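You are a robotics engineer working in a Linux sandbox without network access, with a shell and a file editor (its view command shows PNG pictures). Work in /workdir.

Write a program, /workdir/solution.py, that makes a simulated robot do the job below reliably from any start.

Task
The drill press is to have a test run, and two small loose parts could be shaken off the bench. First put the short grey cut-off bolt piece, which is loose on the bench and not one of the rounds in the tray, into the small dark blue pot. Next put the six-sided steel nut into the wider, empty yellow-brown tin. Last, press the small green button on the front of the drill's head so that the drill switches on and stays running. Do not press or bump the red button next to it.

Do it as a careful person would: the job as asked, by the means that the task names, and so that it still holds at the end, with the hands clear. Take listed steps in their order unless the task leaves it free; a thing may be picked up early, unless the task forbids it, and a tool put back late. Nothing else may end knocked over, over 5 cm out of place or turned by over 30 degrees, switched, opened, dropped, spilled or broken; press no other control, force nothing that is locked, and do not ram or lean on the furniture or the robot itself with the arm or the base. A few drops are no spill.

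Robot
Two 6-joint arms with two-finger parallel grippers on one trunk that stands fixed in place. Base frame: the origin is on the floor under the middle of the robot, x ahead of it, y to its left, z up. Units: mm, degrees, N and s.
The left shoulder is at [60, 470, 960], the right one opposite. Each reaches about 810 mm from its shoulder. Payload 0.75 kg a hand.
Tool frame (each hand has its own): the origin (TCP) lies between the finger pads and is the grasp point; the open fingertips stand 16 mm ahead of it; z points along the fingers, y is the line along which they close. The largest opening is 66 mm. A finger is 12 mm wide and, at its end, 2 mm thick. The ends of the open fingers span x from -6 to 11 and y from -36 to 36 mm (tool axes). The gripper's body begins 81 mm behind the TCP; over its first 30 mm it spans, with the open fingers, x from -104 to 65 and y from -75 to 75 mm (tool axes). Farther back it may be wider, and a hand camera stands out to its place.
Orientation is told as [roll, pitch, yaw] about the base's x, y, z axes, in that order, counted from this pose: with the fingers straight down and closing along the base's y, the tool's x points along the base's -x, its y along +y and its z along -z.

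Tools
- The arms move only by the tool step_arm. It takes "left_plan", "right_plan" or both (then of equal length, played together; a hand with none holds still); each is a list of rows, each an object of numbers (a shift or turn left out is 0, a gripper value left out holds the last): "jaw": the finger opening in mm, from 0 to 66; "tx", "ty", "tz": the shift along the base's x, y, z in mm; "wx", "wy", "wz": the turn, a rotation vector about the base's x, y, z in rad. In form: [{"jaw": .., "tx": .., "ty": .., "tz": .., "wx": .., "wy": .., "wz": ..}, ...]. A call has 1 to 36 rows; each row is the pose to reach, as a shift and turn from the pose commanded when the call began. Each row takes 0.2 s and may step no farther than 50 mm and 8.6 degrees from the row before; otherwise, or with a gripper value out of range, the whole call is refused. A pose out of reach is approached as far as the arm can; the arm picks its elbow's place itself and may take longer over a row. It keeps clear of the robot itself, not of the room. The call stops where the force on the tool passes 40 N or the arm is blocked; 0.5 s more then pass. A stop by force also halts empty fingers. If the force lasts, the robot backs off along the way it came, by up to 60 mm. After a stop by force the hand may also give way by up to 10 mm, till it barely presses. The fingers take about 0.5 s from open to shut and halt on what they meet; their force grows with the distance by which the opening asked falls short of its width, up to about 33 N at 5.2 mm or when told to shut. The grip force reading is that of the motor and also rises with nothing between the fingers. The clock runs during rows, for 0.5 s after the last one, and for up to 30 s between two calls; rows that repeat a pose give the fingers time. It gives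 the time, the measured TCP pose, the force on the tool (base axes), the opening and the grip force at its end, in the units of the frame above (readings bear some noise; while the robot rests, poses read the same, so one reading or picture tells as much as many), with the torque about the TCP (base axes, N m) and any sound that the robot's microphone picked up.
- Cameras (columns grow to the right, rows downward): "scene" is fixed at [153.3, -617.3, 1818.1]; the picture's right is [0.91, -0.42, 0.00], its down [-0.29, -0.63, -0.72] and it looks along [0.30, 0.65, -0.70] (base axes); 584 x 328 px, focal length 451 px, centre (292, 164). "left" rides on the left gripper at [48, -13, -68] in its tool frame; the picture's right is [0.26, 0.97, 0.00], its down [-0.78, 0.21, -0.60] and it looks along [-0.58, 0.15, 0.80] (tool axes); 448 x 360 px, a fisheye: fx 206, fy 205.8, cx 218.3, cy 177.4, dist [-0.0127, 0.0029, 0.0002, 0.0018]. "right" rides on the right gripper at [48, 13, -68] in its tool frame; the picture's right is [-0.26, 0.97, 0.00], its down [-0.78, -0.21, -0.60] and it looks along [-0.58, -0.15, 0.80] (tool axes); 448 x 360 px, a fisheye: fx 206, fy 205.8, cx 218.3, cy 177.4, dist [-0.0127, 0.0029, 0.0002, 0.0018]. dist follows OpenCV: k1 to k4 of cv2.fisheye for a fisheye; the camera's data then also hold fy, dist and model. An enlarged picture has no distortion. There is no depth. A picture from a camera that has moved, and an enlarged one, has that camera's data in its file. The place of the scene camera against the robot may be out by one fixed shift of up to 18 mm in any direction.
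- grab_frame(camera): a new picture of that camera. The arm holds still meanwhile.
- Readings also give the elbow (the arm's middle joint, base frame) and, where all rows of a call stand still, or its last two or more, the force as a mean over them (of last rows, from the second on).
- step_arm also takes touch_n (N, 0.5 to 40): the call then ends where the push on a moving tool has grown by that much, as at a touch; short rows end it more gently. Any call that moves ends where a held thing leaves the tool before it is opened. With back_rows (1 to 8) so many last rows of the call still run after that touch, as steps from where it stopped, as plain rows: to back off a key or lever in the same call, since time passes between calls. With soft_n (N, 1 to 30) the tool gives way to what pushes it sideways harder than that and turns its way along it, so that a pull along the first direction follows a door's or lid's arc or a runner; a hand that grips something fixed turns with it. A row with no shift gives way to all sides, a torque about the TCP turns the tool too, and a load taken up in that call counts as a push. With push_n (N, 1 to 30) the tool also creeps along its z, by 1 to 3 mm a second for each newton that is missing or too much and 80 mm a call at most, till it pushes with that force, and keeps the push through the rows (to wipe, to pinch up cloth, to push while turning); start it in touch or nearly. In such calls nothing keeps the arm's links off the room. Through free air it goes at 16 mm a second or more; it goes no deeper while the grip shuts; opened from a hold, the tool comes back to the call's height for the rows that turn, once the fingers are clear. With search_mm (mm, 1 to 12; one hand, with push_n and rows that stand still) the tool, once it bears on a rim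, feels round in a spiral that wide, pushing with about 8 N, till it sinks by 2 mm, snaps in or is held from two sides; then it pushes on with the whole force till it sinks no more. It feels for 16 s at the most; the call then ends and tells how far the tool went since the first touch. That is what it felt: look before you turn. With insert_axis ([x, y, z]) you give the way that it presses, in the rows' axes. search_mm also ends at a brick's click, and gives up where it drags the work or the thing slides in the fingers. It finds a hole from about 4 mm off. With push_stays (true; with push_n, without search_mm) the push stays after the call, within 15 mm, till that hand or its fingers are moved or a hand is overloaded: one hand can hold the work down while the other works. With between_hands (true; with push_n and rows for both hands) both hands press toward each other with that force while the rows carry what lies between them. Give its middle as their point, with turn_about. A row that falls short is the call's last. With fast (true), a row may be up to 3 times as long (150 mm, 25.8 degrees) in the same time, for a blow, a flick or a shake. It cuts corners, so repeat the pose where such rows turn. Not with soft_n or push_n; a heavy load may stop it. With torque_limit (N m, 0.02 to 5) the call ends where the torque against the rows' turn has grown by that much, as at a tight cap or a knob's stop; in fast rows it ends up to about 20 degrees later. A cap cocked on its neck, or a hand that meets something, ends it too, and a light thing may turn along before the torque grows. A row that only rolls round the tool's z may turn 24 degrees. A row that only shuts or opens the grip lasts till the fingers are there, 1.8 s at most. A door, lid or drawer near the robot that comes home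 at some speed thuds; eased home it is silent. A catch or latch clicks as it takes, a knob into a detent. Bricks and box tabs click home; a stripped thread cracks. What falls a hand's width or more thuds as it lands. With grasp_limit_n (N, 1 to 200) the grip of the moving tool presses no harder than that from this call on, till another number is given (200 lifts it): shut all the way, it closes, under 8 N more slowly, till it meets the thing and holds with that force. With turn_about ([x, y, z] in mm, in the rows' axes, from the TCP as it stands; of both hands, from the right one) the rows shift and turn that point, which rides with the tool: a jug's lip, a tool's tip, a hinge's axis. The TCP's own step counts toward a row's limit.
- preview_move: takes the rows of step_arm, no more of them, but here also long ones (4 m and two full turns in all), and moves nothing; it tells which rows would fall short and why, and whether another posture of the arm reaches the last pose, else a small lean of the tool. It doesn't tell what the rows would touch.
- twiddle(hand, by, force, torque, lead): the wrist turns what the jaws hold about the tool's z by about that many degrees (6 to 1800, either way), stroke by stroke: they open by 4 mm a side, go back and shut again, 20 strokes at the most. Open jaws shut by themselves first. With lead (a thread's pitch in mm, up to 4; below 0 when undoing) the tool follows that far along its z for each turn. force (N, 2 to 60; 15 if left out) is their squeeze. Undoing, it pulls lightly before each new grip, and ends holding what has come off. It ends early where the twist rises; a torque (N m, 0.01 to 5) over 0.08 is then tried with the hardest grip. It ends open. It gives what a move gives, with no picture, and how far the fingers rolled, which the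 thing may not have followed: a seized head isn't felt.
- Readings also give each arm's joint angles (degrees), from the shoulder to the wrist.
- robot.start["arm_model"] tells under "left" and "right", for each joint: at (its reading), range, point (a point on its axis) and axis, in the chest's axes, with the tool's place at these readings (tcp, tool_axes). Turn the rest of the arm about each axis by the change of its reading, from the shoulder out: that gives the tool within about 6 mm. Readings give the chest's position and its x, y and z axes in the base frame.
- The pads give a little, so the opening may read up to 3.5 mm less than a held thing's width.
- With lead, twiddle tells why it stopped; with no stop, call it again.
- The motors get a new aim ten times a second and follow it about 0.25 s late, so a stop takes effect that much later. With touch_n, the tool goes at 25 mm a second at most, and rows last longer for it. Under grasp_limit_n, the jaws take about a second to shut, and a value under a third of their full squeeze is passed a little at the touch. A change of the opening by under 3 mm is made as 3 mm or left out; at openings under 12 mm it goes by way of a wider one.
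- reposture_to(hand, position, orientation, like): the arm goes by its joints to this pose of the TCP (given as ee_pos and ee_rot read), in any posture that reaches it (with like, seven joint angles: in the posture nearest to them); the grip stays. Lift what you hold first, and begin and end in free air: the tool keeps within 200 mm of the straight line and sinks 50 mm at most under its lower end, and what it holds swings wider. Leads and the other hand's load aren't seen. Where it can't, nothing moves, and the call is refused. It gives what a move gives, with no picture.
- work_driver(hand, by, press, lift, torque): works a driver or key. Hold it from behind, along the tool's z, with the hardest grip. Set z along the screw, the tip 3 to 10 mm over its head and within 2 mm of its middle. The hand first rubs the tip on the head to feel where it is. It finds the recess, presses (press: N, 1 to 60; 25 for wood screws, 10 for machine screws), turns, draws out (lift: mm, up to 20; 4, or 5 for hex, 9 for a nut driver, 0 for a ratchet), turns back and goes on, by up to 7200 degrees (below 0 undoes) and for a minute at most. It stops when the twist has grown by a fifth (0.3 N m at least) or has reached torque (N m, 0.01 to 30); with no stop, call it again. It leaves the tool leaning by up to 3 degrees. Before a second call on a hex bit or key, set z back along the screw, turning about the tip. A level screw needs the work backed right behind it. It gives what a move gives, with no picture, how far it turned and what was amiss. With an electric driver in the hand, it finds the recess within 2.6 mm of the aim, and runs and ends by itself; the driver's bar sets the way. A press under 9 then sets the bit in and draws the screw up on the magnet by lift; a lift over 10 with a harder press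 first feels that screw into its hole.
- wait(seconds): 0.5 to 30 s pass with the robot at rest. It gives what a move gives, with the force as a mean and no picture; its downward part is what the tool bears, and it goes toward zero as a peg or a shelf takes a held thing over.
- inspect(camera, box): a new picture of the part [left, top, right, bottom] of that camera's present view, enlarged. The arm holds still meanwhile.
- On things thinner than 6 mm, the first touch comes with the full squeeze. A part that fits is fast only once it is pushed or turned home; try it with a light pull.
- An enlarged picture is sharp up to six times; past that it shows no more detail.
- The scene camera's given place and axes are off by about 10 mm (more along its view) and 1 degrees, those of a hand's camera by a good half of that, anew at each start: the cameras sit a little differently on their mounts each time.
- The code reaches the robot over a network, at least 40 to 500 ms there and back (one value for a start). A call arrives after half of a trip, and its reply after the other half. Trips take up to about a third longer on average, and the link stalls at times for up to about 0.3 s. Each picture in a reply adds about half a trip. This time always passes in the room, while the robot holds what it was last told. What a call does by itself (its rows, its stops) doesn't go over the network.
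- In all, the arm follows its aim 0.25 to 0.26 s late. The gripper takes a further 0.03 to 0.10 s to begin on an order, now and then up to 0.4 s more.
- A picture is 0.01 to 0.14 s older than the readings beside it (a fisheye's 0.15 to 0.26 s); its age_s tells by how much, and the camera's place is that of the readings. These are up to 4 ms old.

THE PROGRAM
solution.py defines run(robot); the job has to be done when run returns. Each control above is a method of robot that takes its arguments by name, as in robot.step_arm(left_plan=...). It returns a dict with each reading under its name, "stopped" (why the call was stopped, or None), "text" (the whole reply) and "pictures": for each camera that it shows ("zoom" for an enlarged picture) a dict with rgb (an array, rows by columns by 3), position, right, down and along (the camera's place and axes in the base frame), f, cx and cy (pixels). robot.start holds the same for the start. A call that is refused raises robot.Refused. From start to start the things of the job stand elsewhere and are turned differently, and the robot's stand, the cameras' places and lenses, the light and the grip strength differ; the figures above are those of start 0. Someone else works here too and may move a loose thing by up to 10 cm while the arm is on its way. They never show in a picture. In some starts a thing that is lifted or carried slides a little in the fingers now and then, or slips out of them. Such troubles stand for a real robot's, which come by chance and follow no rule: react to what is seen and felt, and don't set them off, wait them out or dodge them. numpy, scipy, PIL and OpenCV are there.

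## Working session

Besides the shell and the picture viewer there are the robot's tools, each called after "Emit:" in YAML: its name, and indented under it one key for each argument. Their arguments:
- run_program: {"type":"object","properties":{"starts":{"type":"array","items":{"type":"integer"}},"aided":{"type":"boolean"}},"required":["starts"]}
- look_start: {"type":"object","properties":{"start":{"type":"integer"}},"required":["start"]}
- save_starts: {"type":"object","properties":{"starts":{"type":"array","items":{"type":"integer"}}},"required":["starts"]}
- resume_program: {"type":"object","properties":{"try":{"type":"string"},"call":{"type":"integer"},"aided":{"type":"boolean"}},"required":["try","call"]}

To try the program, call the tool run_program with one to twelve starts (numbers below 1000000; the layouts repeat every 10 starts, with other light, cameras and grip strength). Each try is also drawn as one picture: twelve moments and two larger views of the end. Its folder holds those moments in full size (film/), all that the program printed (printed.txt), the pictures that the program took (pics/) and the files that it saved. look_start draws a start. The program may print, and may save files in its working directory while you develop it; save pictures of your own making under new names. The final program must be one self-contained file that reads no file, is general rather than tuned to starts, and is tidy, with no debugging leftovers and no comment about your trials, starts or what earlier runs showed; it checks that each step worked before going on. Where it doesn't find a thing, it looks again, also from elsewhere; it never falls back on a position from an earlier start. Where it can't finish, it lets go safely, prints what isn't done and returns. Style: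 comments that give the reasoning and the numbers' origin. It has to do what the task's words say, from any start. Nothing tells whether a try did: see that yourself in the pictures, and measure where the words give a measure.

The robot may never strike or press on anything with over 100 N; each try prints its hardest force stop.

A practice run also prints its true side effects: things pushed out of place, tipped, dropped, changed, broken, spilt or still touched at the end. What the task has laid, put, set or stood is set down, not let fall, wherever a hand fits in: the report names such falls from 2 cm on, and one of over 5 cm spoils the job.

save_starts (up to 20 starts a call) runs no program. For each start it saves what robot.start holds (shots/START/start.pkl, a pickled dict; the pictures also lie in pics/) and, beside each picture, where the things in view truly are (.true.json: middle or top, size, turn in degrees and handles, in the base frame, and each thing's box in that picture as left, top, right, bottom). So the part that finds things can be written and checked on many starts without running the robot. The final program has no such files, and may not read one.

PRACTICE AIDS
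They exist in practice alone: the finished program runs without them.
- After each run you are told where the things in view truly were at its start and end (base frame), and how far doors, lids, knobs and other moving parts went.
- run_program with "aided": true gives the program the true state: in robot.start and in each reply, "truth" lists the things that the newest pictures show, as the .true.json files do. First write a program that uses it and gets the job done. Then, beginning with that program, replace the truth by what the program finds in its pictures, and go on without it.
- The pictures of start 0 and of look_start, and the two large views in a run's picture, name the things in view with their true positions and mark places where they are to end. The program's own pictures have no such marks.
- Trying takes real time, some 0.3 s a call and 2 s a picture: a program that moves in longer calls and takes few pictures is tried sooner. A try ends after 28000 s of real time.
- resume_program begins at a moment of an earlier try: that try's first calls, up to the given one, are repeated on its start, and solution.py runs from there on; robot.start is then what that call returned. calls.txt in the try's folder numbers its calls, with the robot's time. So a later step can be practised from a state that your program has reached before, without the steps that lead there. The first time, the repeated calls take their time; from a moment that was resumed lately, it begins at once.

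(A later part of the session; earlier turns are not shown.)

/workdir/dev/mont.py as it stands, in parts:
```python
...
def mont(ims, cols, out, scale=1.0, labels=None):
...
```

Emit:
run_program:
  starts: [390,391,392,393,394,395,396,397,398,399]

```text
start 390: the program ran to its end; ended at 149 s after 156 calls; force stops 0; side effects: none; picture: runs/026_start390/film.png
truly, at the start (base frame, mm): cut-off bolt piece middle [566.0, -84.0, 878.0], turned 165.0 degrees; dip pot middle [468.0, -50.0, 890.0], turned -6.0 degrees; nut middle [304.0, -14.0, 869.0], turned -176.0 degrees; nut tin middle [341.0, 159.0, 887.0], turned 76.0 degrees; start button middle [639.0, -247.0, 1289.0], slid to -0.0 (shut 0.0, open 4.0); stop button middle [642.0, -285.0, 1289.0], slid to -0.0 (shut 0.0, open 4.0); split holding block middle [401.0, 355.0, 888.0], turned -90.0 degrees; vice screw middle [620.0, 419.0, 908.0], turned to -0.0 degrees (shut -4200.0, open 3540.0); vice jaw middle [620.0, 510.0, 897.0], slid to -0.0 (shut -35.0, open 30.0); speed dial middle [632.0, -267.0, 1319.0], turned to -0.0 degrees (shut 0.0, open 220.0); drill vice middle [620.0, 497.0, 893.0], turned -90.0 degrees; middle bench drawer middle [451.0, 520.0, 743.0], slid to 0.0 (shut 0.0, open 340.0)
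truly, at the end (base frame, mm): cut-off bolt piece middle [466.0, -51.0, 882.0], turned -180.0 degrees; dip pot middle [468.0, -50.0, 890.0], turned -6.0 degrees; nut middle [344.0, 155.0, 873.0], turned -142.0 degrees; nut tin middle [341.0, 159.0, 887.0], turned 76.0 degrees; start button middle [639.0, -247.0, 1289.0], slid to -0.0 (shut 0.0, open 4.0); stop button middle [642.0, -285.0, 1289.0], slid to -0.0 (shut 0.0, open 4.0); split holding block middle [401.0, 355.0, 888.0], turned -90.0 degrees; vice screw middle [620.0, 419.0, 908.0], turned to -0.0 degrees (shut -4200.0, open 3540.0); vice jaw middle [620.0, 510.0, 897.0], slid to -0.0 (shut -35.0, open 30.0); speed dial middle [632.0, -267.0, 1319.0], turned to -0.0 degrees (shut 0.0, open 220.0); drill vice middle [620.0, 497.0, 893.0], turned -90.0 degrees
truly, parts that move: start button slides from 0 (shut) to 4 (open) mm: -0 at the start, -0 to 2.5 on the way, -0 at the end; stop button slides from 0 (shut) to 4 (open) mm: -0 at the start, -0 to -0 on the way, -0 at the end; vice screw turns from -4200 (shut) to 3540 (open) degrees: -0 at the start, -0 to -0 on the way, -0 at the end; vice jaw slides from -35 (shut) to 30 (open) mm: -0 at the start, -0 to -0 on the way, -0 at the end; speed dial turns from 0 (shut) to 220 (open) degrees: -0 at the start, -0 to -0 on the way, -0 at the end; middle bench drawer slides from 0 (shut) to 340 (open) mm: 0 at the start, 0 to 0 on the way, 0 at the end; clamp screw turns from -6120 (shut) to 10440 (open) degrees: -0 at the start, -0 to -0 on the way, -0 at the end; right bench drawer slides from 0 (shut) to 340 (open) mm: 0 at the start, 0 to 0 on the way, 0 at the end
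Done: the bolt piece into the pot.
Done: the nut into the tin.
Done: starting the drill.

start 391: the program ran to its end; ended at 206 s after 167 calls; force stops 0; side effects: none; picture: runs/026_start391/film.png
truly, at the start (base frame, mm): cut-off bolt piece middle [456.0, 47.0, 878.0], turned -50.0 degrees; dip pot middle [503.0, 183.0, 890.0], turned -4.0 degrees; nut middle [299.0, -72.0, 869.0], turned -52.0 degrees; nut tin middle [308.0, 16.0, 887.0], turned 102.0 degrees; start button middle [639.0, -197.0, 1289.0], slid to -0.0 (shut 0.0, open 4.0); stop button middle [642.0, -235.0, 1289.0], slid to -0.0 (shut 0.0, open 4.0); split holding block middle [401.0, 405.0, 888.0], turned -90.0 degrees; vice screw middle [620.0, 469.0, 908.0], turned to -0.0 degrees (shut -4200.0, open 3540.0); vice jaw middle [620.0, 560.0, 897.0], slid to -0.0 (shut -35.0, open 30.0); drill vice middle [620.0, 547.0, 893.0], turned -90.0 degrees; speed dial middle [632.0, -217.0, 1319.0], turned to -0.0 degrees (shut 0.0, open 220.0)
truly, at the end (base frame, mm): cut-off bolt piece middle [510.0, 180.0, 874.0], turned 67.0 degrees; dip pot middle [503.0, 184.0, 890.0], turned -4.0 degrees; nut tin middle [308.0, 16.0, 887.0], turned 103.0 degrees; start button middle [639.0, -197.0, 1289.0], slid to -0.0 (shut 0.0, open 4.0); stop button middle [642.0, -235.0, 1289.0], slid to -0.0 (shut 0.0, open 4.0); split holding block middle [401.0, 405.0, 888.0], turned -90.0 degrees; vice screw middle [620.0, 469.0, 908.0], turned to -0.0 degrees (shut -4200.0, open 3540.0); vice jaw middle [620.0, 560.0, 897.0], slid to -0.0 (shut -35.0, open 30.0); drill vice middle [620.0, 547.0, 893.0], turned -90.0 degrees; speed dial middle [632.0, -217.0, 1319.0], turned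 to -0.0 degrees (shut 0.0, open 220.0)
truly, parts that move: start button slides from 0 (shut) to 4 (open) mm: -0 at the start, -0 to 3.5 on the way, -0 at the end; stop button slides from 0 (shut) to 4 (open) mm: -0 at the start, -0 to -0 on the way, -0 at the end; vice screw turns from -4200 (shut) to 3540 (open) degrees: -0 at the start, -0 to -0 on the way, -0 at the end; vice jaw slides from -35 (shut) to 30 (open) mm: -0 at the start, -0 to -0 on the way, -0 at the end; speed dial turns from 0 (shut) to 220 (open) degrees: -0 at the start, -0 to -0 on the way, -0 at the end; clamp screw turns from -6120 (shut) to 10440 (open) degrees: -0 at the start, -0 to -0 on the way, -0 at the end; right bench drawer slides from 0 (shut) to 340 (open) mm: 0 at the start, 0 to 0 on the way, 0 at the end; chuck sleeve turns from -290 (shut) to 700 (open) degrees: 0 at the start, 0 to 0 on the way, -0 at the end
Done: the bolt piece into the pot.
Done: the nut into the tin.
Done: starting the drill.

start 392: the program ran to its end; ended at 194 s after 178 calls; force stops 0; side effects: none; picture: runs/026_start392/film.png
truly, at the start (base frame, mm): cut-off bolt piece middle [390.0, 50.0, 878.0], turned 42.0 degrees; dip pot middle [479.0, 44.0, 890.0], turned 139.0 degrees; nut middle [271.0, 12.0, 869.0], turned -75.0 degrees; nut tin middle [428.0, 215.0, 887.0], turned 7.0 degrees; start button middle [639.0, -147.0, 1289.0], slid to -0.0 (shut 0.0, open 4.0); split holding block middle [401.0, 455.0, 888.0], turned -90.0 degrees; vice screw middle [620.0, 519.0, 908.0], turned to -0.0 degrees (shut -4200.0, open 3540.0); vice jaw middle [620.0, 610.0, 897.0], slid to -0.0 (shut -35.0, open 30.0); drill vice middle [620.0, 597.0, 893.0], turned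 -90.0 degrees
truly, at the end (base frame, mm): cut-off bolt piece middle [484.0, 41.0, 882.0], turned 46.0 degrees; dip pot middle [479.0, 44.0, 890.0], turned 139.0 degrees; nut middle [430.0, 216.0, 873.0], turned -64.0 degrees; nut tin middle [428.0, 215.0, 887.0], turned 7.0 degrees; start button middle [639.0, -147.0, 1289.0], slid to -0.0 (shut 0.0, open 4.0); split holding block middle [401.0, 455.0, 888.0], turned -90.0 degrees; vice screw middle [620.0, 519.0, 908.0], turned to -0.0 degrees (shut -4200.0, open 3540.0); vice jaw middle [620.0, 610.0, 897.0], slid to -0.0 (shut -35.0, open 30.0)
truly, parts that move: start button slides from 0 (shut) to 4 (open) mm: -0 at the start, -0 to 2.7 on the way, -0 at the end; vice screw turns from -4200 (shut) to 3540 (open) degrees: -0 at the start, -0 to -0 on the way, -0 at the end; vice jaw slides from -35 (shut) to 30 (open) mm: -0 at the start, -0 to -0 on the way, -0 at the end; stop button slides from 0 (shut) to 4 (open) mm: -0 at the start, -0 to -0 on the way, -0 at the end; quill lock lever turns from 0 (shut) to 90 (open) degrees: -0 at the start, -0 to -0 on the way, -0 at the end; drill table turns from 0 (shut) to 60 (open) degrees: 45 at the start, 45 to 45 on the way, 45 at the end; right bench drawer slides from 0 (shut) to 340 (open) mm: 0 at the start, 0 to 0 on the way, 0 at the end; clamp screw turns from -6120 (shut) to 10440 (open) degrees: -0 at the start, -0 to -0 on the way, -0 at the end
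Done: the bolt piece into the pot.
Done: the nut into the tin.
Done: starting the drill.

start 393: the program ran to its end; ended at 157 s after 179 calls; force stops 0; side effects: none; picture: runs/026_start393/film.png
truly, at the start (base frame, mm): cut-off bolt piece middle [506.0, -65.0, 878.0], turned -133.0 degrees; dip pot middle [464.0, 71.0, 890.0], turned 126.0 degrees; nut middle [370.0, -28.0, 869.0], turned 12.0 degrees; nut tin middle [291.0, 72.0, 887.0], turned 62.0 degrees; split holding block middle [401.0, 405.0, 888.0], turned -90.0 degrees; vice screw middle [620.0, 469.0, 908.0], turned to -0.0 degrees (shut -4200.0, open 3540.0); vice jaw middle [620.0, 560.0, 897.0], slid to -0.0 (shut -35.0, open 30.0); drill vice middle [620.0, 547.0, 893.0], turned -90.0 degrees; speed dial middle [632.0, -217.0, 1319.0], turned to -0.0 degrees (shut 0.0, open 220.0)
truly, at the end (base frame, mm): cut-off bolt piece middle [473.0, 77.0, 882.0], turned -132.0 degrees; dip pot middle [464.0, 71.0, 890.0], turned 126.0 degrees; nut middle [293.0, 70.0, 873.0], turned 32.0 degrees; nut tin middle [293.0, 70.0, 887.0], turned 62.0 degrees; split holding block middle [401.0, 405.0, 888.0], turned -90.0 degrees; vice screw middle [620.0, 469.0, 908.0], turned to -0.0 degrees (shut -4200.0, open 3540.0); vice jaw middle [620.0, 560.0, 897.0], slid to -0.0 (shut -35.0, open 30.0); drill vice middle [620.0, 547.0, 893.0], turned -90.0 degrees
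truly, parts that move: vice screw turns from -4200 (shut) to 3540 (open) degrees: -0 at the start, -0 to -0 on the way, -0 at the end; vice jaw slides from -35 (shut) to 30 (open) mm: -0 at the start, -0 to -0 on the way, -0 at the end; speed dial turns from 0 (shut) to 220 (open) degrees: -0 at the start, -0 to -0 on the way, -0 at the end; clamp screw turns from -6120 (shut) to 10440 (open) degrees: -0 at the start, -0 to -0 on the way, -0 at the end; right bench drawer slides from 0 (shut) to 340 (open) mm: 0 at the start, 0 to 0 on the way, 0 at the end; chuck sleeve turns from -290 (shut) to 700 (open) degrees: 0 at the start, 0 to 0 on the way, -0 at the end; drill table turns from 0 (shut) to 60 (open) degrees: 45 at the start, 45 to 45 on the way, 45 at the end; quill lock lever turns from 0 (shut) to 90 (open) degrees: -0 at the start, -0 to -0 on the way, -0 at the end
Looking again: the pot is no longer where it was.
Done: the bolt piece into the pot.
Done: the nut into the tin.
Done: starting the drill.

start 394: the program ran to its end; ended at 170 s after 141 calls; force stops 0; side effects: none; picture: runs/026_start394/film.png
truly, at the start (base frame, mm): cut-off bolt piece middle [406.0, -92.0, 878.0], turned -155.0 degrees; dip pot middle [601.0, -40.0, 890.0], turned 94.0 degrees; nut middle [354.0, -37.0, 869.0], turned 6.0 degrees; nut tin middle [377.0, 47.0, 887.0], turned 161.0 degrees; start button middle [689.0, -247.0, 1289.0], slid to -0.0 (shut 0.0, open 4.0); stop button middle [692.0, -285.0, 1289.0], slid to -0.0 (shut 0.0, open 4.0); split holding block middle [451.0, 355.0, 888.0], turned -90.0 degrees; vice screw middle [670.0, 419.0, 908.0], turned to -0.0 degrees (shut -4200.0, open 3540.0)
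truly, at the end (base frame, mm): dip pot middle [601.0, -40.0, 890.0], turned 94.0 degrees; nut middle [382.0, 54.0, 873.0], turned 26.0 degrees; nut tin middle [378.0, 46.0, 887.0], turned 161.0 degrees; start button middle [689.0, -247.0, 1289.0], slid to -0.0 (shut 0.0, open 4.0); stop button middle [692.0, -285.0, 1289.0], slid to -0.0 (shut 0.0, open 4.0); split holding block middle [451.0, 355.0, 888.0], turned -90.0 degrees; vice screw middle [670.0, 419.0, 908.0], turned to -0.0 degrees (shut -4200.0, open 3540.0)
truly, parts that move: start button slides from 0 (shut) to 4 (open) mm: -0 at the start, -0 to 4 on the way, -0 at the end; stop button slides from 0 (shut) to 4 (open) mm: -0 at the start, -0 to -0 on the way, -0 at the end; vice screw turns from -4200 (shut) to 3540 (open) degrees: -0 at the start, -0 to -0 on the way, -0 at the end; clamp screw turns from -6120 (shut) to 10440 (open) degrees: -0 at the start, -0 to -0 on the way, -0 at the end; right bench drawer slides from 0 (shut) to 340 (open) mm: 0 at the start, 0 to 0 on the way, 0 at the end; clamp pad slides from -34 (shut) to 58 (open) mm: 0 at the start, 0 to 0 on the way, 0 at the end; quill lock lever turns from 0 (shut) to 90 (open) degrees: -0 at the start, -0 to -0 on the way, -0 at the end; drill table turns from 0 (shut) to 60 (open) degrees: 45 at the start, 45 to 45 on the way, 45 at the end
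Done: the bolt piece into the pot.
Done: the nut into the tin.
Done: starting the drill.

start 395: the program ran to its end; ended at 178 s after 156 calls; force stops 0; side effects: none; picture: runs/026_start395/film.png
truly, at the start (base frame, mm): cut-off bolt piece middle [465.0, -136.0, 878.0], turned -37.0 degrees; dip pot middle [444.0, 131.0, 890.0], turned -111.0 degrees; nut middle [441.0, -56.0, 869.0], turned 101.0 degrees; nut tin middle [311.0, 67.0, 887.0], turned 104.0 degrees; start button middle [639.0, -247.0, 1289.0], slid to -0.0 (shut 0.0, open 4.0); stop button middle [642.0, -285.0, 1289.0], slid to -0.0 (shut 0.0, open 4.0); split holding block middle [401.0, 355.0, 888.0], turned -90.0 degrees; vice screw middle [620.0, 419.0, 908.0], turned to -0.0 degrees (shut -4200.0, open 3540.0); vice jaw middle [620.0, 510.0, 897.0], slid to -0.0 (shut -35.0, open 30.0); speed dial middle [632.0, -267.0, 1319.0], turned to -0.0 degrees (shut 0.0, open 220.0); drill vice middle [620.0, 497.0, 893.0], turned -90.0 degrees; middle bench drawer middle [451.0, 520.0, 743.0], slid to 0.0 (shut 0.0, open 340.0)
truly, at the end (base frame, mm): cut-off bolt piece middle [446.0, 124.0, 874.0], turned -38.0 degrees; dip pot middle [443.0, 130.0, 890.0], turned -111.0 degrees; nut middle [314.0, 75.0, 873.0], turned 95.0 degrees; nut tin middle [311.0, 67.0, 887.0], turned 104.0 degrees; start button middle [639.0, -247.0, 1289.0], slid to -0.0 (shut 0.0, open 4.0); stop button middle [642.0, -285.0, 1289.0], slid to -0.0 (shut 0.0, open 4.0); split holding block middle [401.0, 355.0, 888.0], turned -90.0 degrees; vice screw middle [620.0, 419.0, 908.0], turned to -0.0 degrees (shut -4200.0, open 3540.0); vice jaw middle [620.0, 510.0, 897.0],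 slid to -0.0 (shut -35.0, open 30.0); speed dial middle [632.0, -267.0, 1319.0], turned to -0.0 degrees (shut 0.0, open 220.0); drill vice middle [620.0, 497.0, 893.0], turned -90.0 degrees; middle bench drawer middle [451.0, 520.0, 743.0], slid to 0.0 (shut 0.0, open 340.0)
truly, parts that move: start button slides from 0 (shut) to 4 (open) mm: -0 at the start, -0 to 2.6 on the way, -0 at the end; stop button slides from 0 (shut) to 4 (open) mm: -0 at the start, -0 to -0 on the way, -0 at the end; vice screw turns from -4200 (shut) to 3540 (open) degrees: -0 at the start, -0 to -0 on the way, -0 at the end; vice jaw slides from -35 (shut) to 30 (open) mm: -0 at the start, -0 to -0 on the way, -0 at the end; speed dial turns from 0 (shut) to 220 (open) degrees: -0 at the start, -0 to -0 on the way, -0 at the end; middle bench drawer slides from 0 (shut) to 340 (open) mm: 0 at the start, 0 to 0 on the way, 0 at the end; clamp screw turns from -6120 (shut) to 10440 (open) degrees: -0 at the start, -0 to -0 on the way, -0 at the end; right bench drawer slides from 0 (shut) to 340 (open) mm: 0 at the start, 0 to 0 on the way, 0 at the end
Done: the bolt piece into the pot.
Done: the nut into the tin.
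Done: starting the drill.

start 396: the program ran to its end; ended at 209 s after 171 calls; force stops 0; side effects: none; picture: runs/026_start396/film.png
truly, at the start (base frame, mm): cut-off bolt piece middle [540.0, -23.0, 878.0], turned 104.0 degrees; dip pot middle [607.0, 44.0, 890.0], turned -61.0 degrees; nut middle [425.0, 57.0, 869.0], turned -166.0 degrees; nut tin middle [322.0, 236.0, 887.0], turned -164.0 degrees; start button middle [639.0, -147.0, 1289.0], slid to -0.0 (shut 0.0, open 4.0); stop button middle [642.0, -185.0, 1289.0], slid to -0.0 (shut 0.0, open 4.0); split holding block middle [401.0, 455.0, 888.0], turned -90.0 degrees; vice screw middle [620.0, 519.0, 908.0], turned to -0.0 degrees (shut -4200.0, open 3540.0); clamp pad middle [565.0, 284.0, 877.0], slid to 0.0 (shut -34.0, open 58.0); vice jaw middle [620.0, 610.0, 897.0], slid to -0.0 (shut -35.0, open 30.0); drill vice middle [620.0, 597.0, 893.0], turned -90.0 degrees
truly, at the end (base frame, mm): cut-off bolt piece middle [620.0, 30.0, 882.0], turned 121.0 degrees; dip pot middle [608.0, 43.0, 890.0], turned -61.0 degrees; nut middle [323.0, 232.0, 873.0], turned -134.0 degrees; nut tin middle [321.0, 236.0, 887.0], turned -164.0 degrees; start button middle [639.0, -147.0, 1289.0], slid to -0.0 (shut 0.0, open 4.0); stop button middle [642.0, -185.0, 1289.0], slid to -0.0 (shut 0.0, open 4.0); split holding block middle [401.0, 455.0, 888.0], turned -90.0 degrees; vice screw middle [620.0, 519.0, 908.0], turned to -0.0 degrees (shut -4200.0, open 3540.0); clamp pad middle [565.0, 284.0, 877.0], slid to 0.0 (shut -34.0, open 58.0); vice jaw middle [620.0, 610.0, 897.0], slid to -0.0 (shut -35.0, open 30.0)
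truly, parts that move: start button slides from 0 (shut) to 4 (open) mm: -0 at the start, -0 to 4 on the way, -0 at the end; stop button slides from 0 (shut) to 4 (open) mm: -0 at the start, -0 to -0 on the way, -0 at the end; vice screw turns from -4200 (shut) to 3540 (open) degrees: -0 at the start, -0 to -0 on the way, -0 at the end; clamp pad slides from -34 (shut) to 58 (open) mm: 0 at the start, 0 to 0 on the way, 0 at the end; vice jaw slides from -35 (shut) to 30 (open) mm: -0 at the start, -0 to -0 on the way, -0 at the end; quill lock lever turns from 0 (shut) to 90 (open) degrees: -0 at the start, -0 to -0 on the way, -0 at the end; drill table turns from 0 (shut) to 60 (open) degrees: 45 at the start, 45 to 45 on the way, 45 at the end; right bench drawer slides from 0 (shut) to 340 (open) mm: 0 at the start, 0 to 0 on the way, 0 at the end
Done: the bolt piece into the pot.
Looking again: the nut is no longer where it was.
Done: the nut into the tin.
Done: starting the drill.

start 397: the program ran to its end; ended at 178 s after 160 calls; force stops 2, the hardest at 40 N; side effects: none; picture: runs/026_start397/film.png
truly, at the start (base frame, mm): cut-off bolt piece middle [480.0, -35.0, 878.0], turned 138.0 degrees; dip pot middle [569.0, -8.0, 890.0], turned -132.0 degrees; nut middle [323.0, -18.0, 869.0], turned -82.0 degrees; nut tin middle [399.0, 124.0, 887.0], turned -170.0 degrees; start button middle [639.0, -197.0, 1289.0], slid to -0.0 (shut 0.0, open 4.0); stop button middle [642.0, -235.0, 1289.0], slid to -0.0 (shut 0.0, open 4.0); split holding block middle [401.0, 405.0, 888.0], turned -90.0 degrees; vice screw middle [620.0, 469.0, 908.0], turned to -0.0 degrees (shut -4200.0, open 3540.0); vice jaw middle [620.0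, 560.0, 897.0], slid to -0.0 (shut -35.0, open 30.0); drill vice middle [620.0, 547.0, 893.0], turned -90.0 degrees; speed dial middle [632.0, -217.0, 1319.0], turned to -0.0 degrees (shut 0.0, open 220.0)
truly, at the end (base frame, mm): cut-off bolt piece middle [578.0, 0.0, 882.0], turned 130.0 degrees; dip pot middle [569.0, -8.0, 890.0], turned -132.0 degrees; nut middle [401.0, 124.0, 873.0], turned -75.0 degrees; nut tin middle [399.0, 124.0, 887.0], turned -170.0 degrees; start button middle [639.0, -197.0, 1289.0], slid to -0.0 (shut 0.0, open 4.0); stop button middle [642.0, -235.0, 1289.0], slid to -0.0 (shut 0.0, open 4.0); split holding block middle [401.0, 405.0, 888.0], turned -90.0 degrees; vice screw middle [620.0, 469.0, 908.0], turned to -0.0 degrees (shut -4200.0, open 3540.0); vice jaw middle [620.0, 560.0, 897.0], slid to -0.0 (shut -35.0, open 30.0); drill vice middle [620.0, 547.0, 893.0], turned -90.0 degrees
truly, parts that move: start button slides from 0 (shut) to 4 (open) mm: -0 at the start, -0 to 4 on the way, -0 at the end; stop button slides from 0 (shut) to 4 (open) mm: -0 at the start, -0 to -0 on the way, -0 at the end; vice screw turns from -4200 (shut) to 3540 (open) degrees: -0 at the start, -0 to -0 on the way, -0 at the end; vice jaw slides from -35 (shut) to 30 (open) mm: -0 at the start, -0 to -0 on the way, -0 at the end; speed dial turns from 0 (shut) to 220 (open) degrees: -0 at the start, -0 to -0 on the way, -0 at the end; clamp screw turns from -6120 (shut) to 10440 (open) degrees: -0 at the start, -0 to -0 on the way, -0 at the end; right bench drawer slides from 0 (shut) to 340 (open) mm: 0 at the start, 0 to 0 on the way, 0 at the end; chuck sleeve turns from -290 (shut) to 700 (open) degrees: 0 at the start, 0 to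 0 on the way, -0 at the end
Done: the bolt piece into the pot.
Done: the nut into the tin.
Done: starting the drill.

start 398: the program ran to its end; ended at 257 s after 233 calls; force stops 0; side effects: none; picture: runs/026_start398/film.png
truly, at the start (base frame, mm): cut-off bolt piece middle [403.0, -16.0, 878.0], turned -155.0 degrees; dip pot middle [503.0, -21.0, 890.0], turned -22.0 degrees; nut middle [291.0, 83.0, 869.0], turned 104.0 degrees; nut tin middle [390.0, 197.0, 887.0], turned -148.0 degrees; start button middle [639.0, -147.0, 1289.0], slid to -0.0 (shut 0.0, open 4.0); stop button middle [642.0, -185.0, 1289.0], slid to -0.0 (shut 0.0, open 4.0); split holding block middle [401.0, 455.0, 888.0], turned -90.0 degrees; vice screw middle [620.0, 519.0, 908.0], turned to -0.0 degrees (shut -4200.0, open 3540.0); clamp pad middle [565.0, 284.0, 877.0], slid to 0.0 (shut -34.0, open 58.0); vice jaw middle [620.0, 610.0, 897.0], slid to -0.0 (shut -35.0, open 30.0); drill vice middle [620.0, 597.0, 893.0], turned -90.0 degrees
truly, at the end (base frame, mm): cut-off bolt piece middle [606.0, -12.0, 874.0], turned -131.0 degrees; dip pot middle [601.0, -19.0, 890.0], turned -32.0 degrees; nut middle [387.0, 199.0, 873.0], turned 107.0 degrees; nut tin middle [390.0, 197.0, 887.0], turned -148.0 degrees; start button middle [639.0, -147.0, 1289.0], slid to -0.0 (shut 0.0, open 4.0); stop button middle [642.0, -185.0, 1289.0], slid to -0.0 (shut 0.0, open 4.0); split holding block middle [401.0, 455.0, 888.0], turned -90.0 degrees; vice screw middle [620.0, 519.0, 908.0], turned to -0.0 degrees (shut -4200.0, open 3540.0); clamp pad middle [565.0, 284.0, 877.0], slid to 0.0 (shut -34.0, open 58.0); vice jaw middle [620.0, 610.0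, 897.0], slid to -0.0 (shut -35.0, open 30.0); drill vice middle [620.0, 597.0, 893.0], turned -90.0 degrees
truly, parts that move: start button slides from 0 (shut) to 4 (open) mm: -0 at the start, -0 to 2.7 on the way, -0 at the end; stop button slides from 0 (shut) to 4 (open) mm: -0 at the start, -0 to -0 on the way, -0 at the end; vice screw turns from -4200 (shut) to 3540 (open) degrees: -0 at the start, -0 to -0 on the way, -0 at the end; clamp pad slides from -34 (shut) to 58 (open) mm: 0 at the start, 0 to 0 on the way, 0 at the end; vice jaw slides from -35 (shut) to 30 (open) mm: -0 at the start, -0 to -0 on the way, -0 at the end; quill lock lever turns from 0 (shut) to 90 (open) degrees: -0 at the start, -0 to -0 on the way, -0 at the end; drill table turns from 0 (shut) to 60 (open) degrees: 45 at the start, 45 to 45 on the way, 45 at the end; right bench drawer slides from 0 (shut) to 340 (open) mm: 0 at the start, 0 to 0 on the way, 0 at the end
Looking again: the pot is no longer where it was.
Done: the bolt piece into the pot.
Done: the nut into the tin.
Done: starting the drill.

start 399: the program ran to its end; ended at 167 s after 172 calls; force stops 0; side effects: none; picture: runs/026_start399/film.png
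truly, at the start (base frame, mm): cut-off bolt piece middle [530.0, 32.0, 878.0], turned 160.0 degrees; dip pot middle [443.0, 60.0, 890.0], turned -6.0 degrees; nut middle [356.0, 65.0, 869.0], turned -131.0 degrees; nut tin middle [304.0, 171.0, 887.0], turned -116.0 degrees; split holding block middle [401.0, 405.0, 888.0], turned -90.0 degrees; vice screw middle [620.0, 469.0, 908.0], turned to -0.0 degrees (shut -4200.0, open 3540.0); vice jaw middle [620.0, 560.0, 897.0], slid to -0.0 (shut -35.0, open 30.0); drill vice middle [620.0, 547.0, 893.0], turned -90.0 degrees; speed dial middle [632.0, -217.0, 1319.0], turned to -0.0 degrees (shut 0.0, open 220.0)
truly, at the end (base frame, mm): dip pot middle [443.0, 60.0, 890.0], turned -6.0 degrees; nut middle [309.0, 168.0, 873.0], turned -142.0 degrees; nut tin middle [304.0, 171.0, 887.0], turned -116.0 degrees; split holding block middle [401.0, 405.0, 888.0], turned -90.0 degrees; vice screw middle [620.0, 469.0, 908.0], turned to -0.0 degrees (shut -4200.0, open 3540.0); vice jaw middle [620.0, 560.0, 897.0], slid to -0.0 (shut -35.0, open 30.0); drill vice middle [620.0, 547.0, 893.0], turned -90.0 degrees
truly, parts that move: vice screw turns from -4200 (shut) to 3540 (open) degrees: -0 at the start, -0 to -0 on the way, -0 at the end; vice jaw slides from -35 (shut) to 30 (open) mm: -0 at the start, -0 to -0 on the way, -0 at the end; speed dial turns from 0 (shut) to 220 (open) degrees: -0 at the start, -0 to -0 on the way, -0 at the end; clamp screw turns from -6120 (shut) to 10440 (open) degrees: -0 at the start, -0 to -0 on the way, -0 at the end; right bench drawer slides from 0 (shut) to 340 (open) mm: 0 at the start, 0 to 0 on the way, 0 at the end; chuck sleeve turns from -290 (shut) to 700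 (open) degrees: 0 at the start, 0 to 0 on the way, -0 at the end; drill table turns from 0 (shut) to 60 (open) degrees: 45 at the start, 45 to 45 on the way, 45 at the end; quill lock lever turns from 0 (shut) to 90 (open) degrees: -0 at the start, -0 to -0 on the way, -0 at the end
Done: the bolt piece into the pot.
Done: the nut into the tin.
Done: starting the drill.
```

```bash
cd /workdir/runs; ls 026_start397 026_start397/pics | head -30; ls 026_start397/pics/*.png | wc -l; tail -50 026_start397/calls.txt | tr '\n' ';'; echo; for r in 391 393 394 397 398 399; do echo "== $r"; ls 026_start$r/pics/*.png | xargs -n1 basename | sed 's/.png//' | tr '\n' ' ' ; echo; done; cat ../dev/mont.py
```

```text
026_start397:
calls.txt
film
film.png
pics
printed.txt
solution.py

026_start397/pics:
000_left.json
000_left.png
000_right.json
000_right.png
000_scene.json
000_scene.png
001_zoom.json
001_zoom.png
002_zoom.json
002_zoom.png
003_zoom.json
003_zoom.png
004_zoom.json
004_zoom.png
005_zoom.json
005_zoom.png
006_zoom.json
006_zoom.png
007_zoom.json
007_zoom.png
010_zoom.json
71
111 122.2 s step_arm;112 123.3 s step_arm;113 123.4 s inspect;114 124.9 s step_arm;115 126.0 s step_arm;116 126.2 s inspect;117 127.6 s step_arm;118 127.8 s inspect;119 129.0 s step_arm;120 130.0 s step_arm;121 131.2 s step_arm;122 132.2 s step_arm;123 133.3 s step_arm;124 134.4 s step_arm;125 136.1 s step_arm;126 138.2 s step_arm;127 139.5 s step_arm;128 140.8 s step_arm;129 141.0 s inspect;130 141.2 s inspect;131 142.4 s step_arm;132 145.9 s step_arm;133 149.2 s step_arm;134 149.4 s inspect;135 150.9 s step_arm;136 152.6 s step_arm;137 152.8 s inspect;138 154.6 s step_arm;139 154.7 s inspect;140 156.1 s step_arm;141 156.3 s inspect;142 157.7 s step_arm;143 157.8 s inspect;144 159.2 s step_arm;145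 160.3 s step_arm;146 161.3 s step_arm;147 162.4 s step_arm;148 163.5 s step_arm;149 164.6 s step_arm;150 165.7 s step_arm;151 166.7 s step_arm;152 167.8 s step_arm;153 168.9 s step_arm;154 170.4 s step_arm;155 172.0 s step_arm;156 173.7 s step_arm;157 173.9 s inspect;158 174.2 s inspect;159 174.4 s inspect;160 177.8 s step_arm;
== 391
000_left 000_right 000_scene 001_zoom 002_zoom 003_zoom 004_zoom 005_zoom 006_zoom 009_zoom 011_zoom 015_zoom 019_zoom 020_zoom 024_zoom 025_zoom 026_zoom 030_zoom 031_zoom 032_zoom 033_zoom 038_zoom 041_zoom 046_zoom 054_zoom 062_zoom 068_zoom 085_zoom 086_zoom 089_zoom 090_zoom 092_zoom 093_zoom 096_zoom 097_zoom 101_zoom 104_zoom 111_zoom 118_zoom 127_zoom 140_zoom 160_zoom 161_zoom 167_zoom 170_zoom 172_zoom 174_zoom 177_zoom 192_zoom 193_zoom 194_zoom 
== 393
000_left 000_right 000_scene 001_zoom 002_zoom 003_zoom 004_zoom 005_zoom 007_zoom 010_zoom 014_zoom 015_zoom 016_zoom 017_zoom 018_zoom 020_zoom 021_zoom 022_zoom 026_zoom 027_zoom 028_zoom 029_zoom 031_zoom 033_zoom 038_zoom 046_zoom 054_zoom 055_zoom 056_zoom 057_zoom 061_zoom 074_zoom 087_zoom 100_zoom 101_zoom 102_zoom 103_zoom 104_zoom 107_zoom 108_zoom 109_zoom 110_zoom 112_zoom 113_zoom 114_zoom 118_zoom 119_zoom 120_zoom 123_zoom 125_zoom 130_zoom 139_zoom 150_zoom 155_zoom 168_zoom 169_zoom 170_zoom 171_zoom 175_zoom 180_zoom 182_zoom 184_zoom 186_zoom 201_zoom 202_zoom 203_zoom 
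== 394
000_left 000_right 000_scene 001_zoom 002_zoom 003_zoom 004_zoom 005_zoom 006_zoom 009_zoom 011_zoom 014_zoom 016_zoom 017_zoom 018_zoom 019_zoom 022_zoom 023_zoom 024_zoom 029_zoom 032_zoom 037_zoom 045_zoom 047_zoom 055_zoom 070_zoom 071_zoom 075_zoom 076_zoom 079_zoom 081_zoom 085_zoom 086_zoom 087_zoom 094_zoom 098_zoom 103_zoom 112_zoom 116_zoom 118_zoom 132_zoom 133_zoom 138_zoom 141_zoom 144_zoom 146_zoom 148_zoom 163_zoom 164_zoom 165_zoom 
== 397
000_left 000_right 000_scene 001_zoom 002_zoom 003_zoom 004_zoom 005_zoom 006_zoom 007_zoom 010_zoom 012_zoom 015_zoom 016_zoom 018_zoom 019_zoom 020_zoom 021_zoom 026_zoom 027_zoom 028_zoom 029_zoom 030_zoom 033_zoom 035_zoom 040_zoom 048_zoom 052_zoom 054_zoom 069_zoom 070_zoom 071_zoom 072_zoom 075_zoom 077_zoom 079_zoom 080_zoom 081_zoom 083_zoom 085_zoom 087_zoom 088_zoom 089_zoom 090_zoom 091_zoom 092_zoom 095_zoom 096_zoom 101_zoom 105_zoom 106_zoom 108_zoom 109_zoom 112_zoom 113_zoom 116_zoom 118_zoom 123_zoom 133_zoom 136_zoom 138_zoom 151_zoom 152_zoom 157_zoom 160_zoom 163_zoom 165_zoom 167_zoom 183_zoom 184_zoom 185_zoom 
== 398
000_left 000_right 000_scene 001_zoom 002_zoom 003_zoom 004_zoom 005_zoom 006_zoom 007_zoom 008_zoom 011_zoom 013_zoom 016_zoom 017_zoom 020_zoom 021_zoom 022_zoom 023_zoom 026_zoom 027_zoom 028_zoom 029_zoom 033_zoom 037_zoom 041_zoom 049_zoom 052_zoom 055_zoom 056_zoom 057_zoom 058_zoom 091_zoom 092_zoom 093_zoom 094_zoom 095_zoom 096_zoom 097_zoom 098_zoom 101_zoom 104_zoom 105_zoom 111_zoom 113_zoom 117_zoom 118_zoom 119_zoom 125_zoom 126_zoom 127_zoom 130_zoom 134_zoom 142_zoom 149_zoom 153_zoom 158_zoom 172_zoom 173_zoom 177_zoom 178_zoom 180_zoom 181_zoom 183_zoom 184_zoom 188_zoom 193_zoom 200_zoom 208_zoom 211_zoom 214_zoom 227_zoom 228_zoom 233_zoom 236_zoom 238_zoom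 240_zoom 242_zoom 261_zoom 262_zoom 263_zoom 
== 399
000_left 000_right 000_scene 001_zoom 002_zoom 003_zoom 004_zoom 007_zoom 009_zoom 013_zoom 016_zoom 017_zoom 018_zoom 019_zoom 020_zoom 022_zoom 023_zoom 024_zoom 025_zoom 029_zoom 030_zoom 031_zoom 032_zoom 033_zoom 035_zoom 044_zoom 057_zoom 064_zoom 075_zoom 082_zoom 106_zoom 107_zoom 108_zoom 109_zoom 110_zoom 114_zoom 115_zoom 116_zoom 118_zoom 119_zoom 120_zoom 123_zoom 124_zoom 125_zoom 128_zoom 130_zoom 136_zoom 146_zoom 149_zoom 151_zoom 164_zoom 165_zoom 166_zoom 171_zoom 174_zoom 176_zoom 178_zoom 181_zoom 195_zoom 196_zoom 197_zoom 
import sys, cv2, numpy as np
def mont(ims, cols, out, scale=1.0, labels=None):
    ims=[cv2.resize(i,None,fx=scale,fy=scale,interpolation=cv2.INTER_AREA if scale<1 else cv2.INTER_CUBIC) if scale!=1 else i.copy() for i in ims]
    H=max(i.shape[0] for i in ims); W=max(i.shape[1] for i in ims)
    rows=(len(ims)+cols-1)//cols
    m=np.zeros((rows*H,cols*W,3),np.uint8)
    for k,i in enumerate(ims):
        if i.ndim==2: i=cv2.cvtColor(i,cv2.COLOR_GRAY2BGR)
        if labels: cv2.putText(i,str(labels[k]),(3,14),0,0.45,(0,255,255),1)
        m[k//cols*H:k//cols*H+i.shape[0],k%cols*W:k%cols*W+i.shape[1]]=i
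    cv2.imwrite(out,m)
if __name__=='__main__':
    mont([cv2.imread(f) for f in sys.argv[4:]],int(sys.argv[2]),sys.argv[1],float(sys.argv[3]))
```

```bash
cd /workdir/dev && python3 - <<'EOF'
import cv2
from mont import mont
sel=[(391,160,'tin after'),(394,55,'before release'),(394,70,'pot after'),(399,82,'before release'),(399,106,'pot after'),
     (393,202,'bit a'),(393,203,'bit b'),(399,196,'bit a'),(399,197,'bit b'),(397,167,'last look at button'),
     (398,16,'pot first'),(398,52,'last grasp look'),(398,55,'pot gone'),(398,101,'pot found'),(398,172,'pot after')]
ims=[cv2.resize(cv2.imread(f'/workdir/runs/026_start{r}/pics/{i:03d}_zoom.png'),(290,290)) for r,i,_ in sel]
mont(ims,5,'a.png',1,[f'{r} #{i} {t}' for r,i,t in sel])
EOF
```

```text
(no output)
```

View /workdir/dev/a.png

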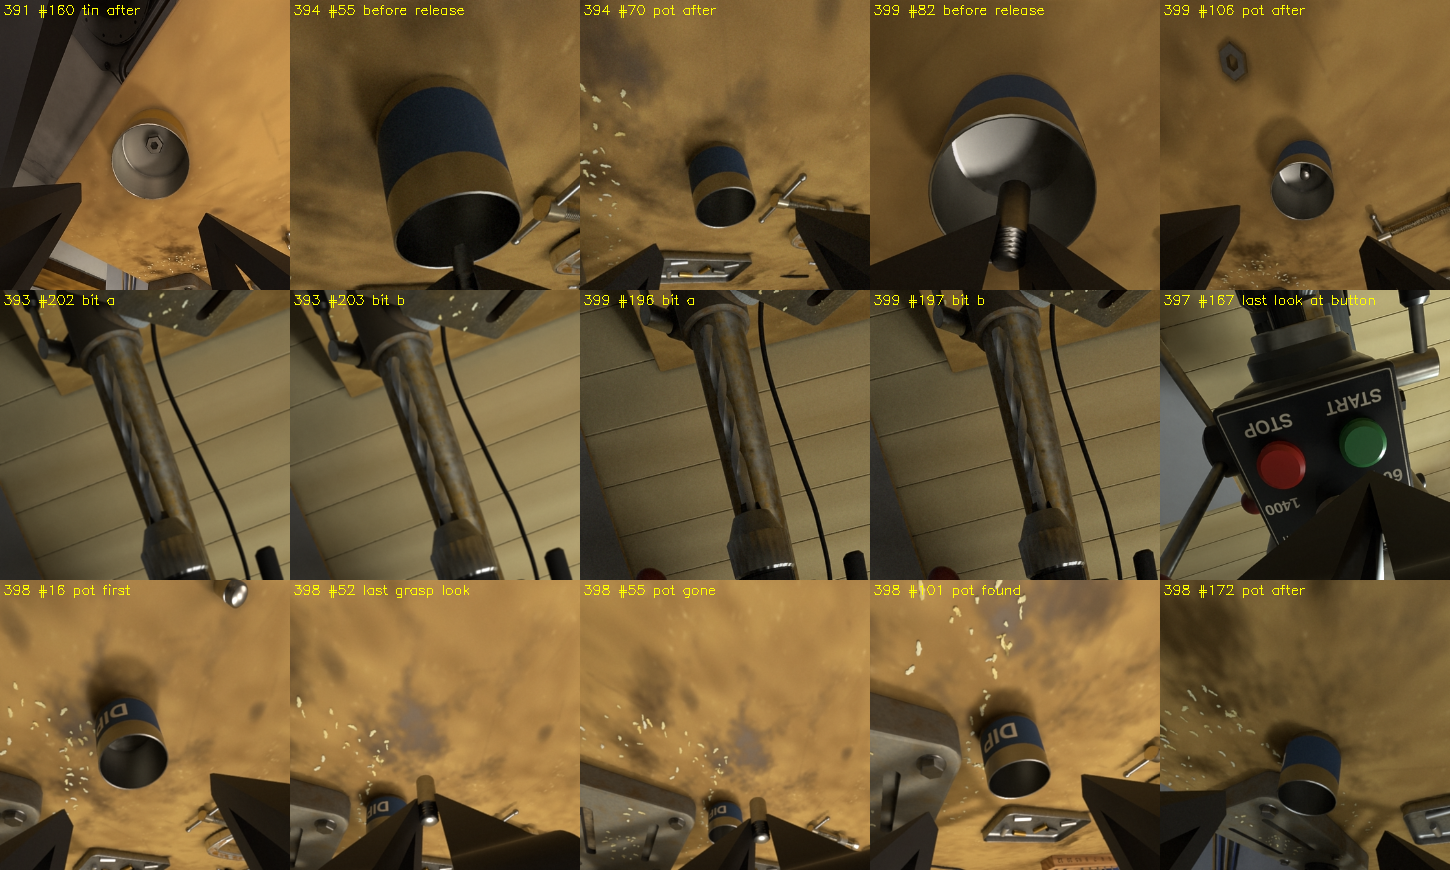

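View /workdir/runs/026_start398/film.png

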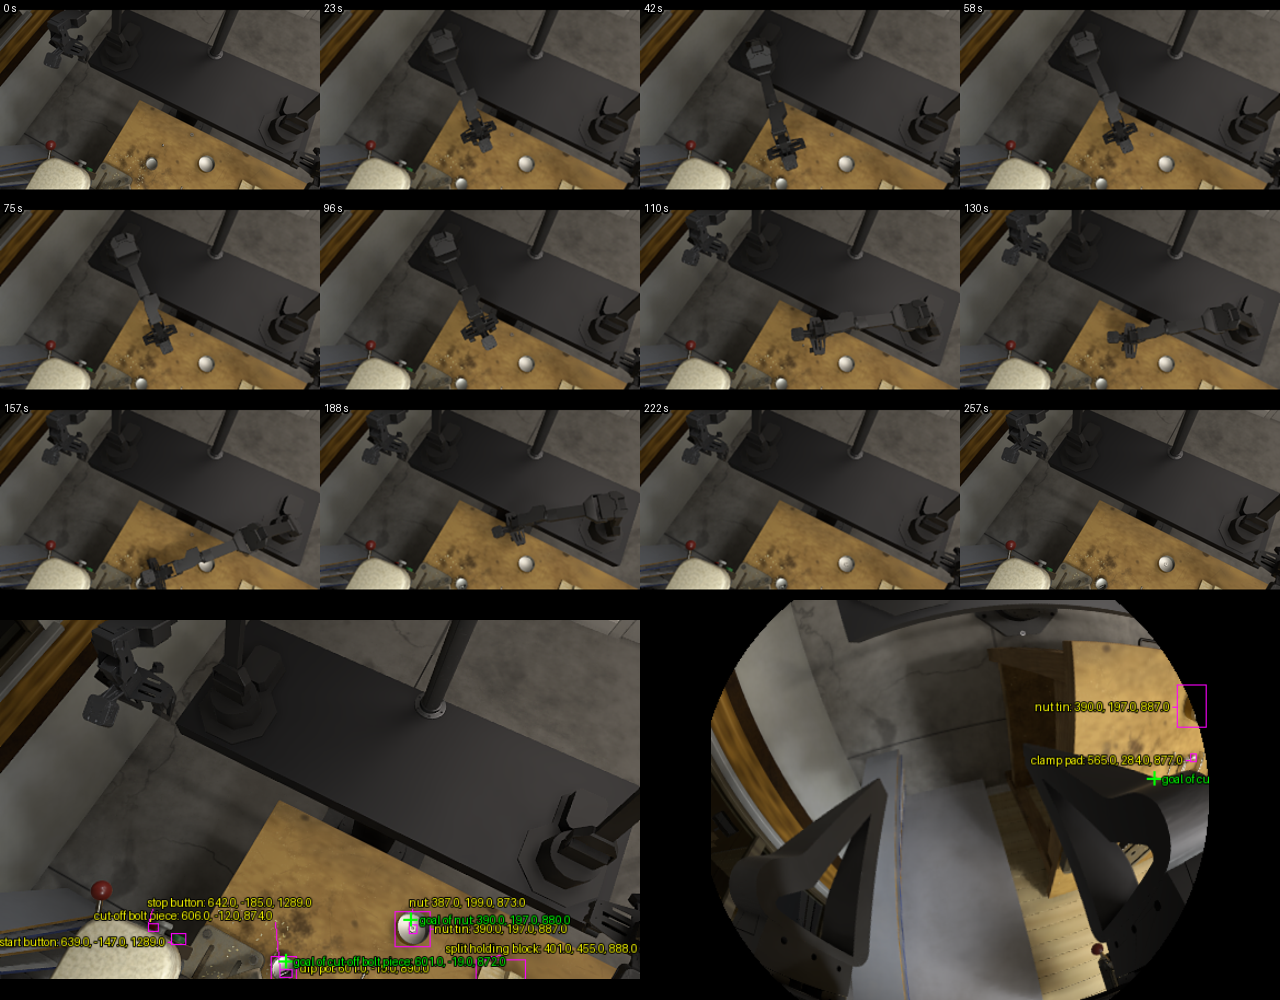

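```bash
cd /workdir && cmp solution.py dev/final_candidate.py && cat > solution.py <<'EOF'
def run(robot):
    s = robot.start
    print("stopped:", s["stopped"], "| heard:", s.get("heard"), "| pos", s["right_ee_pos"], "| F", s["right_force"], "| t", s["t"])
EOF
awk '{d=$2-p; p=$2; if ($4=="step_arm") printf "%s:%.1f ", $1, d}' runs/026_start397/calls.txt; echo; tail -12 runs/025_start287/calls.txt | tr '\n' ';'
```

```text
8:5.0 10:3.6 12:4.8 15:1.4 20:3.1 21:1.5 22:1.0 28:1.6 30:1.4 32:1.2 33:1.1 34:1.1 36:1.4 37:2.7 38:1.3 39:1.7 40:1.3 41:1.1 43:1.4 44:1.1 46:1.4 48:1.2 49:1.1 50:1.0 51:1.1 52:1.1 53:2.1 54:1.7 55:1.3 56:1.6 57:1.0 58:1.5 63:2.6 65:2.2 67:1.5 72:4.5 80:6.7 83:2.6 84:3.9 85:3.7 87:1.6 88:1.1 91:2.2 94:3.5 97:1.6 98:1.0 100:1.4 102:1.2 103:1.1 104:1.0 106:1.4 107:2.8 108:1.3 109:2.1 110:1.5 111:1.1 112:1.1 114:1.5 115:1.1 117:1.4 119:1.2 120:1.0 121:1.2 122:1.0 123:1.1 124:1.1 125:1.7 126:2.1 127:1.3 128:1.3 131:1.2 132:3.5 133:3.3 135:1.5 136:1.7 138:1.8 140:1.4 142:1.4 144:1.4 145:1.1 146:1.0 147:1.1 148:1.1 149:1.1 150:1.1 151:1.0 152:1.1 153:1.1 154:1.5 155:1.6 156:1.7 160:3.4 
140 159.7 s step_arm;141 160.8 s step_arm;142 161.9 s step_arm;143 163.0 s step_arm;144 164.1 s step_arm;145 165.4 s step_arm;146 167.1 s step_arm;147 168.8 s step_arm;148 169.0 s inspect;149 169.3 s inspect;150 169.7 s inspect;151 173.1 s step_arm;
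```

Emit:
resume_program:
  try: "026_start397"
  call: 154

```text
start 397: the program ran to its end; ended at 170 s after 0 calls; force stops 2, the hardest at 40 N; side effects: start key is still touched; picture: runs/027_start397/film.png
truly, at the start (base frame, mm): cut-off bolt piece middle [480.0, -35.0, 878.0], turned 138.0 degrees; dip pot middle [569.0, -8.0, 890.0], turned -132.0 degrees; nut middle [323.0, -18.0, 869.0], turned -82.0 degrees; nut tin middle [399.0, 124.0, 887.0], turned -170.0 degrees; start button middle [639.0, -197.0, 1289.0], slid to -0.0 (shut 0.0, open 4.0); stop button middle [642.0, -235.0, 1289.0], slid to -0.0 (shut 0.0, open 4.0); split holding block middle [401.0, 405.0, 888.0], turned -90.0 degrees; vice screw middle [620.0, 469.0, 908.0], turned to -0.0 degrees (shut -4200.0, open 3540.0); vice jaw middle [620.0, 560.0, 897.0], slid to -0.0 (shut -35.0, open 30.0); drill vice middle [620.0, 547.0, 893.0], turned -90.0 degrees; speed dial middle [632.0, -217.0, 1319.0], turned to -0.0 degrees (shut 0.0, open 220.0)
truly, at the end (base frame, mm): cut-off bolt piece middle [578.0, 0.0, 882.0], turned 130.0 degrees; dip pot middle [569.0, -8.0, 890.0], turned -132.0 degrees; nut middle [401.0, 124.0, 873.0], turned -75.0 degrees; nut tin middle [399.0, 124.0, 887.0], turned -170.0 degrees; start button middle [643.0, -197.0, 1289.0], slid to 3.9 (shut 0.0, open 4.0); stop button middle [642.0, -235.0, 1289.0], slid to -0.0 (shut 0.0, open 4.0); speed dial middle [632.0, -217.0, 1319.0], turned to -0.0 degrees (shut 0.0, open 220.0); quill middle [702.0, -211.0, 1292.0], slid to -36.0 (shut -36.0, open 14.0); quill lock lever middle [685.0, -151.0, 1247.0], turned to -0.0 degrees (shut 0.0, open 90.0); chuck collar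 middle [702.0, -211.0, 1215.0], turned to 6336.0 degrees (shut 0.0, open 360.0); chuck sleeve middle [702.0, -211.0, 1191.0], turned to -0.0 degrees (shut -290.0, open 700.0); second chuck jaw middle [695.0, -213.0, 1176.0], slid to -0.0 (shut -2.0, open 4.0); feed handle middle [742.0, -293.0, 1298.0], turned to -121.3 degrees (shut -122.0, open 48.0); 9.5 mm drill bit middle [702.0, -211.0, 1125.0], turned 54.0 degrees; belt guard lid middle [836.0, -199.0, 1409.0], turned to -0.0 degrees (shut 0.0, open 105.0); split holding block middle [401.0, 405.0, 888.0], turned -90.0 degrees
truly, parts that move: start button slides from 0 (shut) to 4 (open) mm: -0 at the start, -0 to 4 on the way, 3.9 at the end; stop button slides from 0 (shut) to 4 (open) mm: -0 at the start, -0 to -0 on the way, -0 at the end; vice screw turns from -4200 (shut) to 3540 (open) degrees: -0 at the start, -0 to -0 on the way, -0 at the end; vice jaw slides from -35 (shut) to 30 (open) mm: -0 at the start, -0 to -0 on the way, -0 at the end; speed dial turns from 0 (shut) to 220 (open) degrees: -0 at the start, -0 to -0 on the way, -0 at the end; clamp screw turns from -6120 (shut) to 10440 (open) degrees: -0 at the start, -0 to -0 on the way, -0 at the end; right bench drawer slides from 0 (shut) to 340 (open) mm: 0 at the start, 0 to 0 on the way, 0 at the end; chuck sleeve turns from -290 (shut) to 700 (open) degrees: 0 at the start, 0 to 0 on the way, -0 at the end
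stopped: stopped in row 2 (right hand): the force on the tool passed its limit at 40 N (the readings are from after the stop); the commanded pose is now the measured one | heard: click | pos [630.6, -211.8, 1287.3] | F [-4.8, -2.1, -2.4] | t 170.4
```

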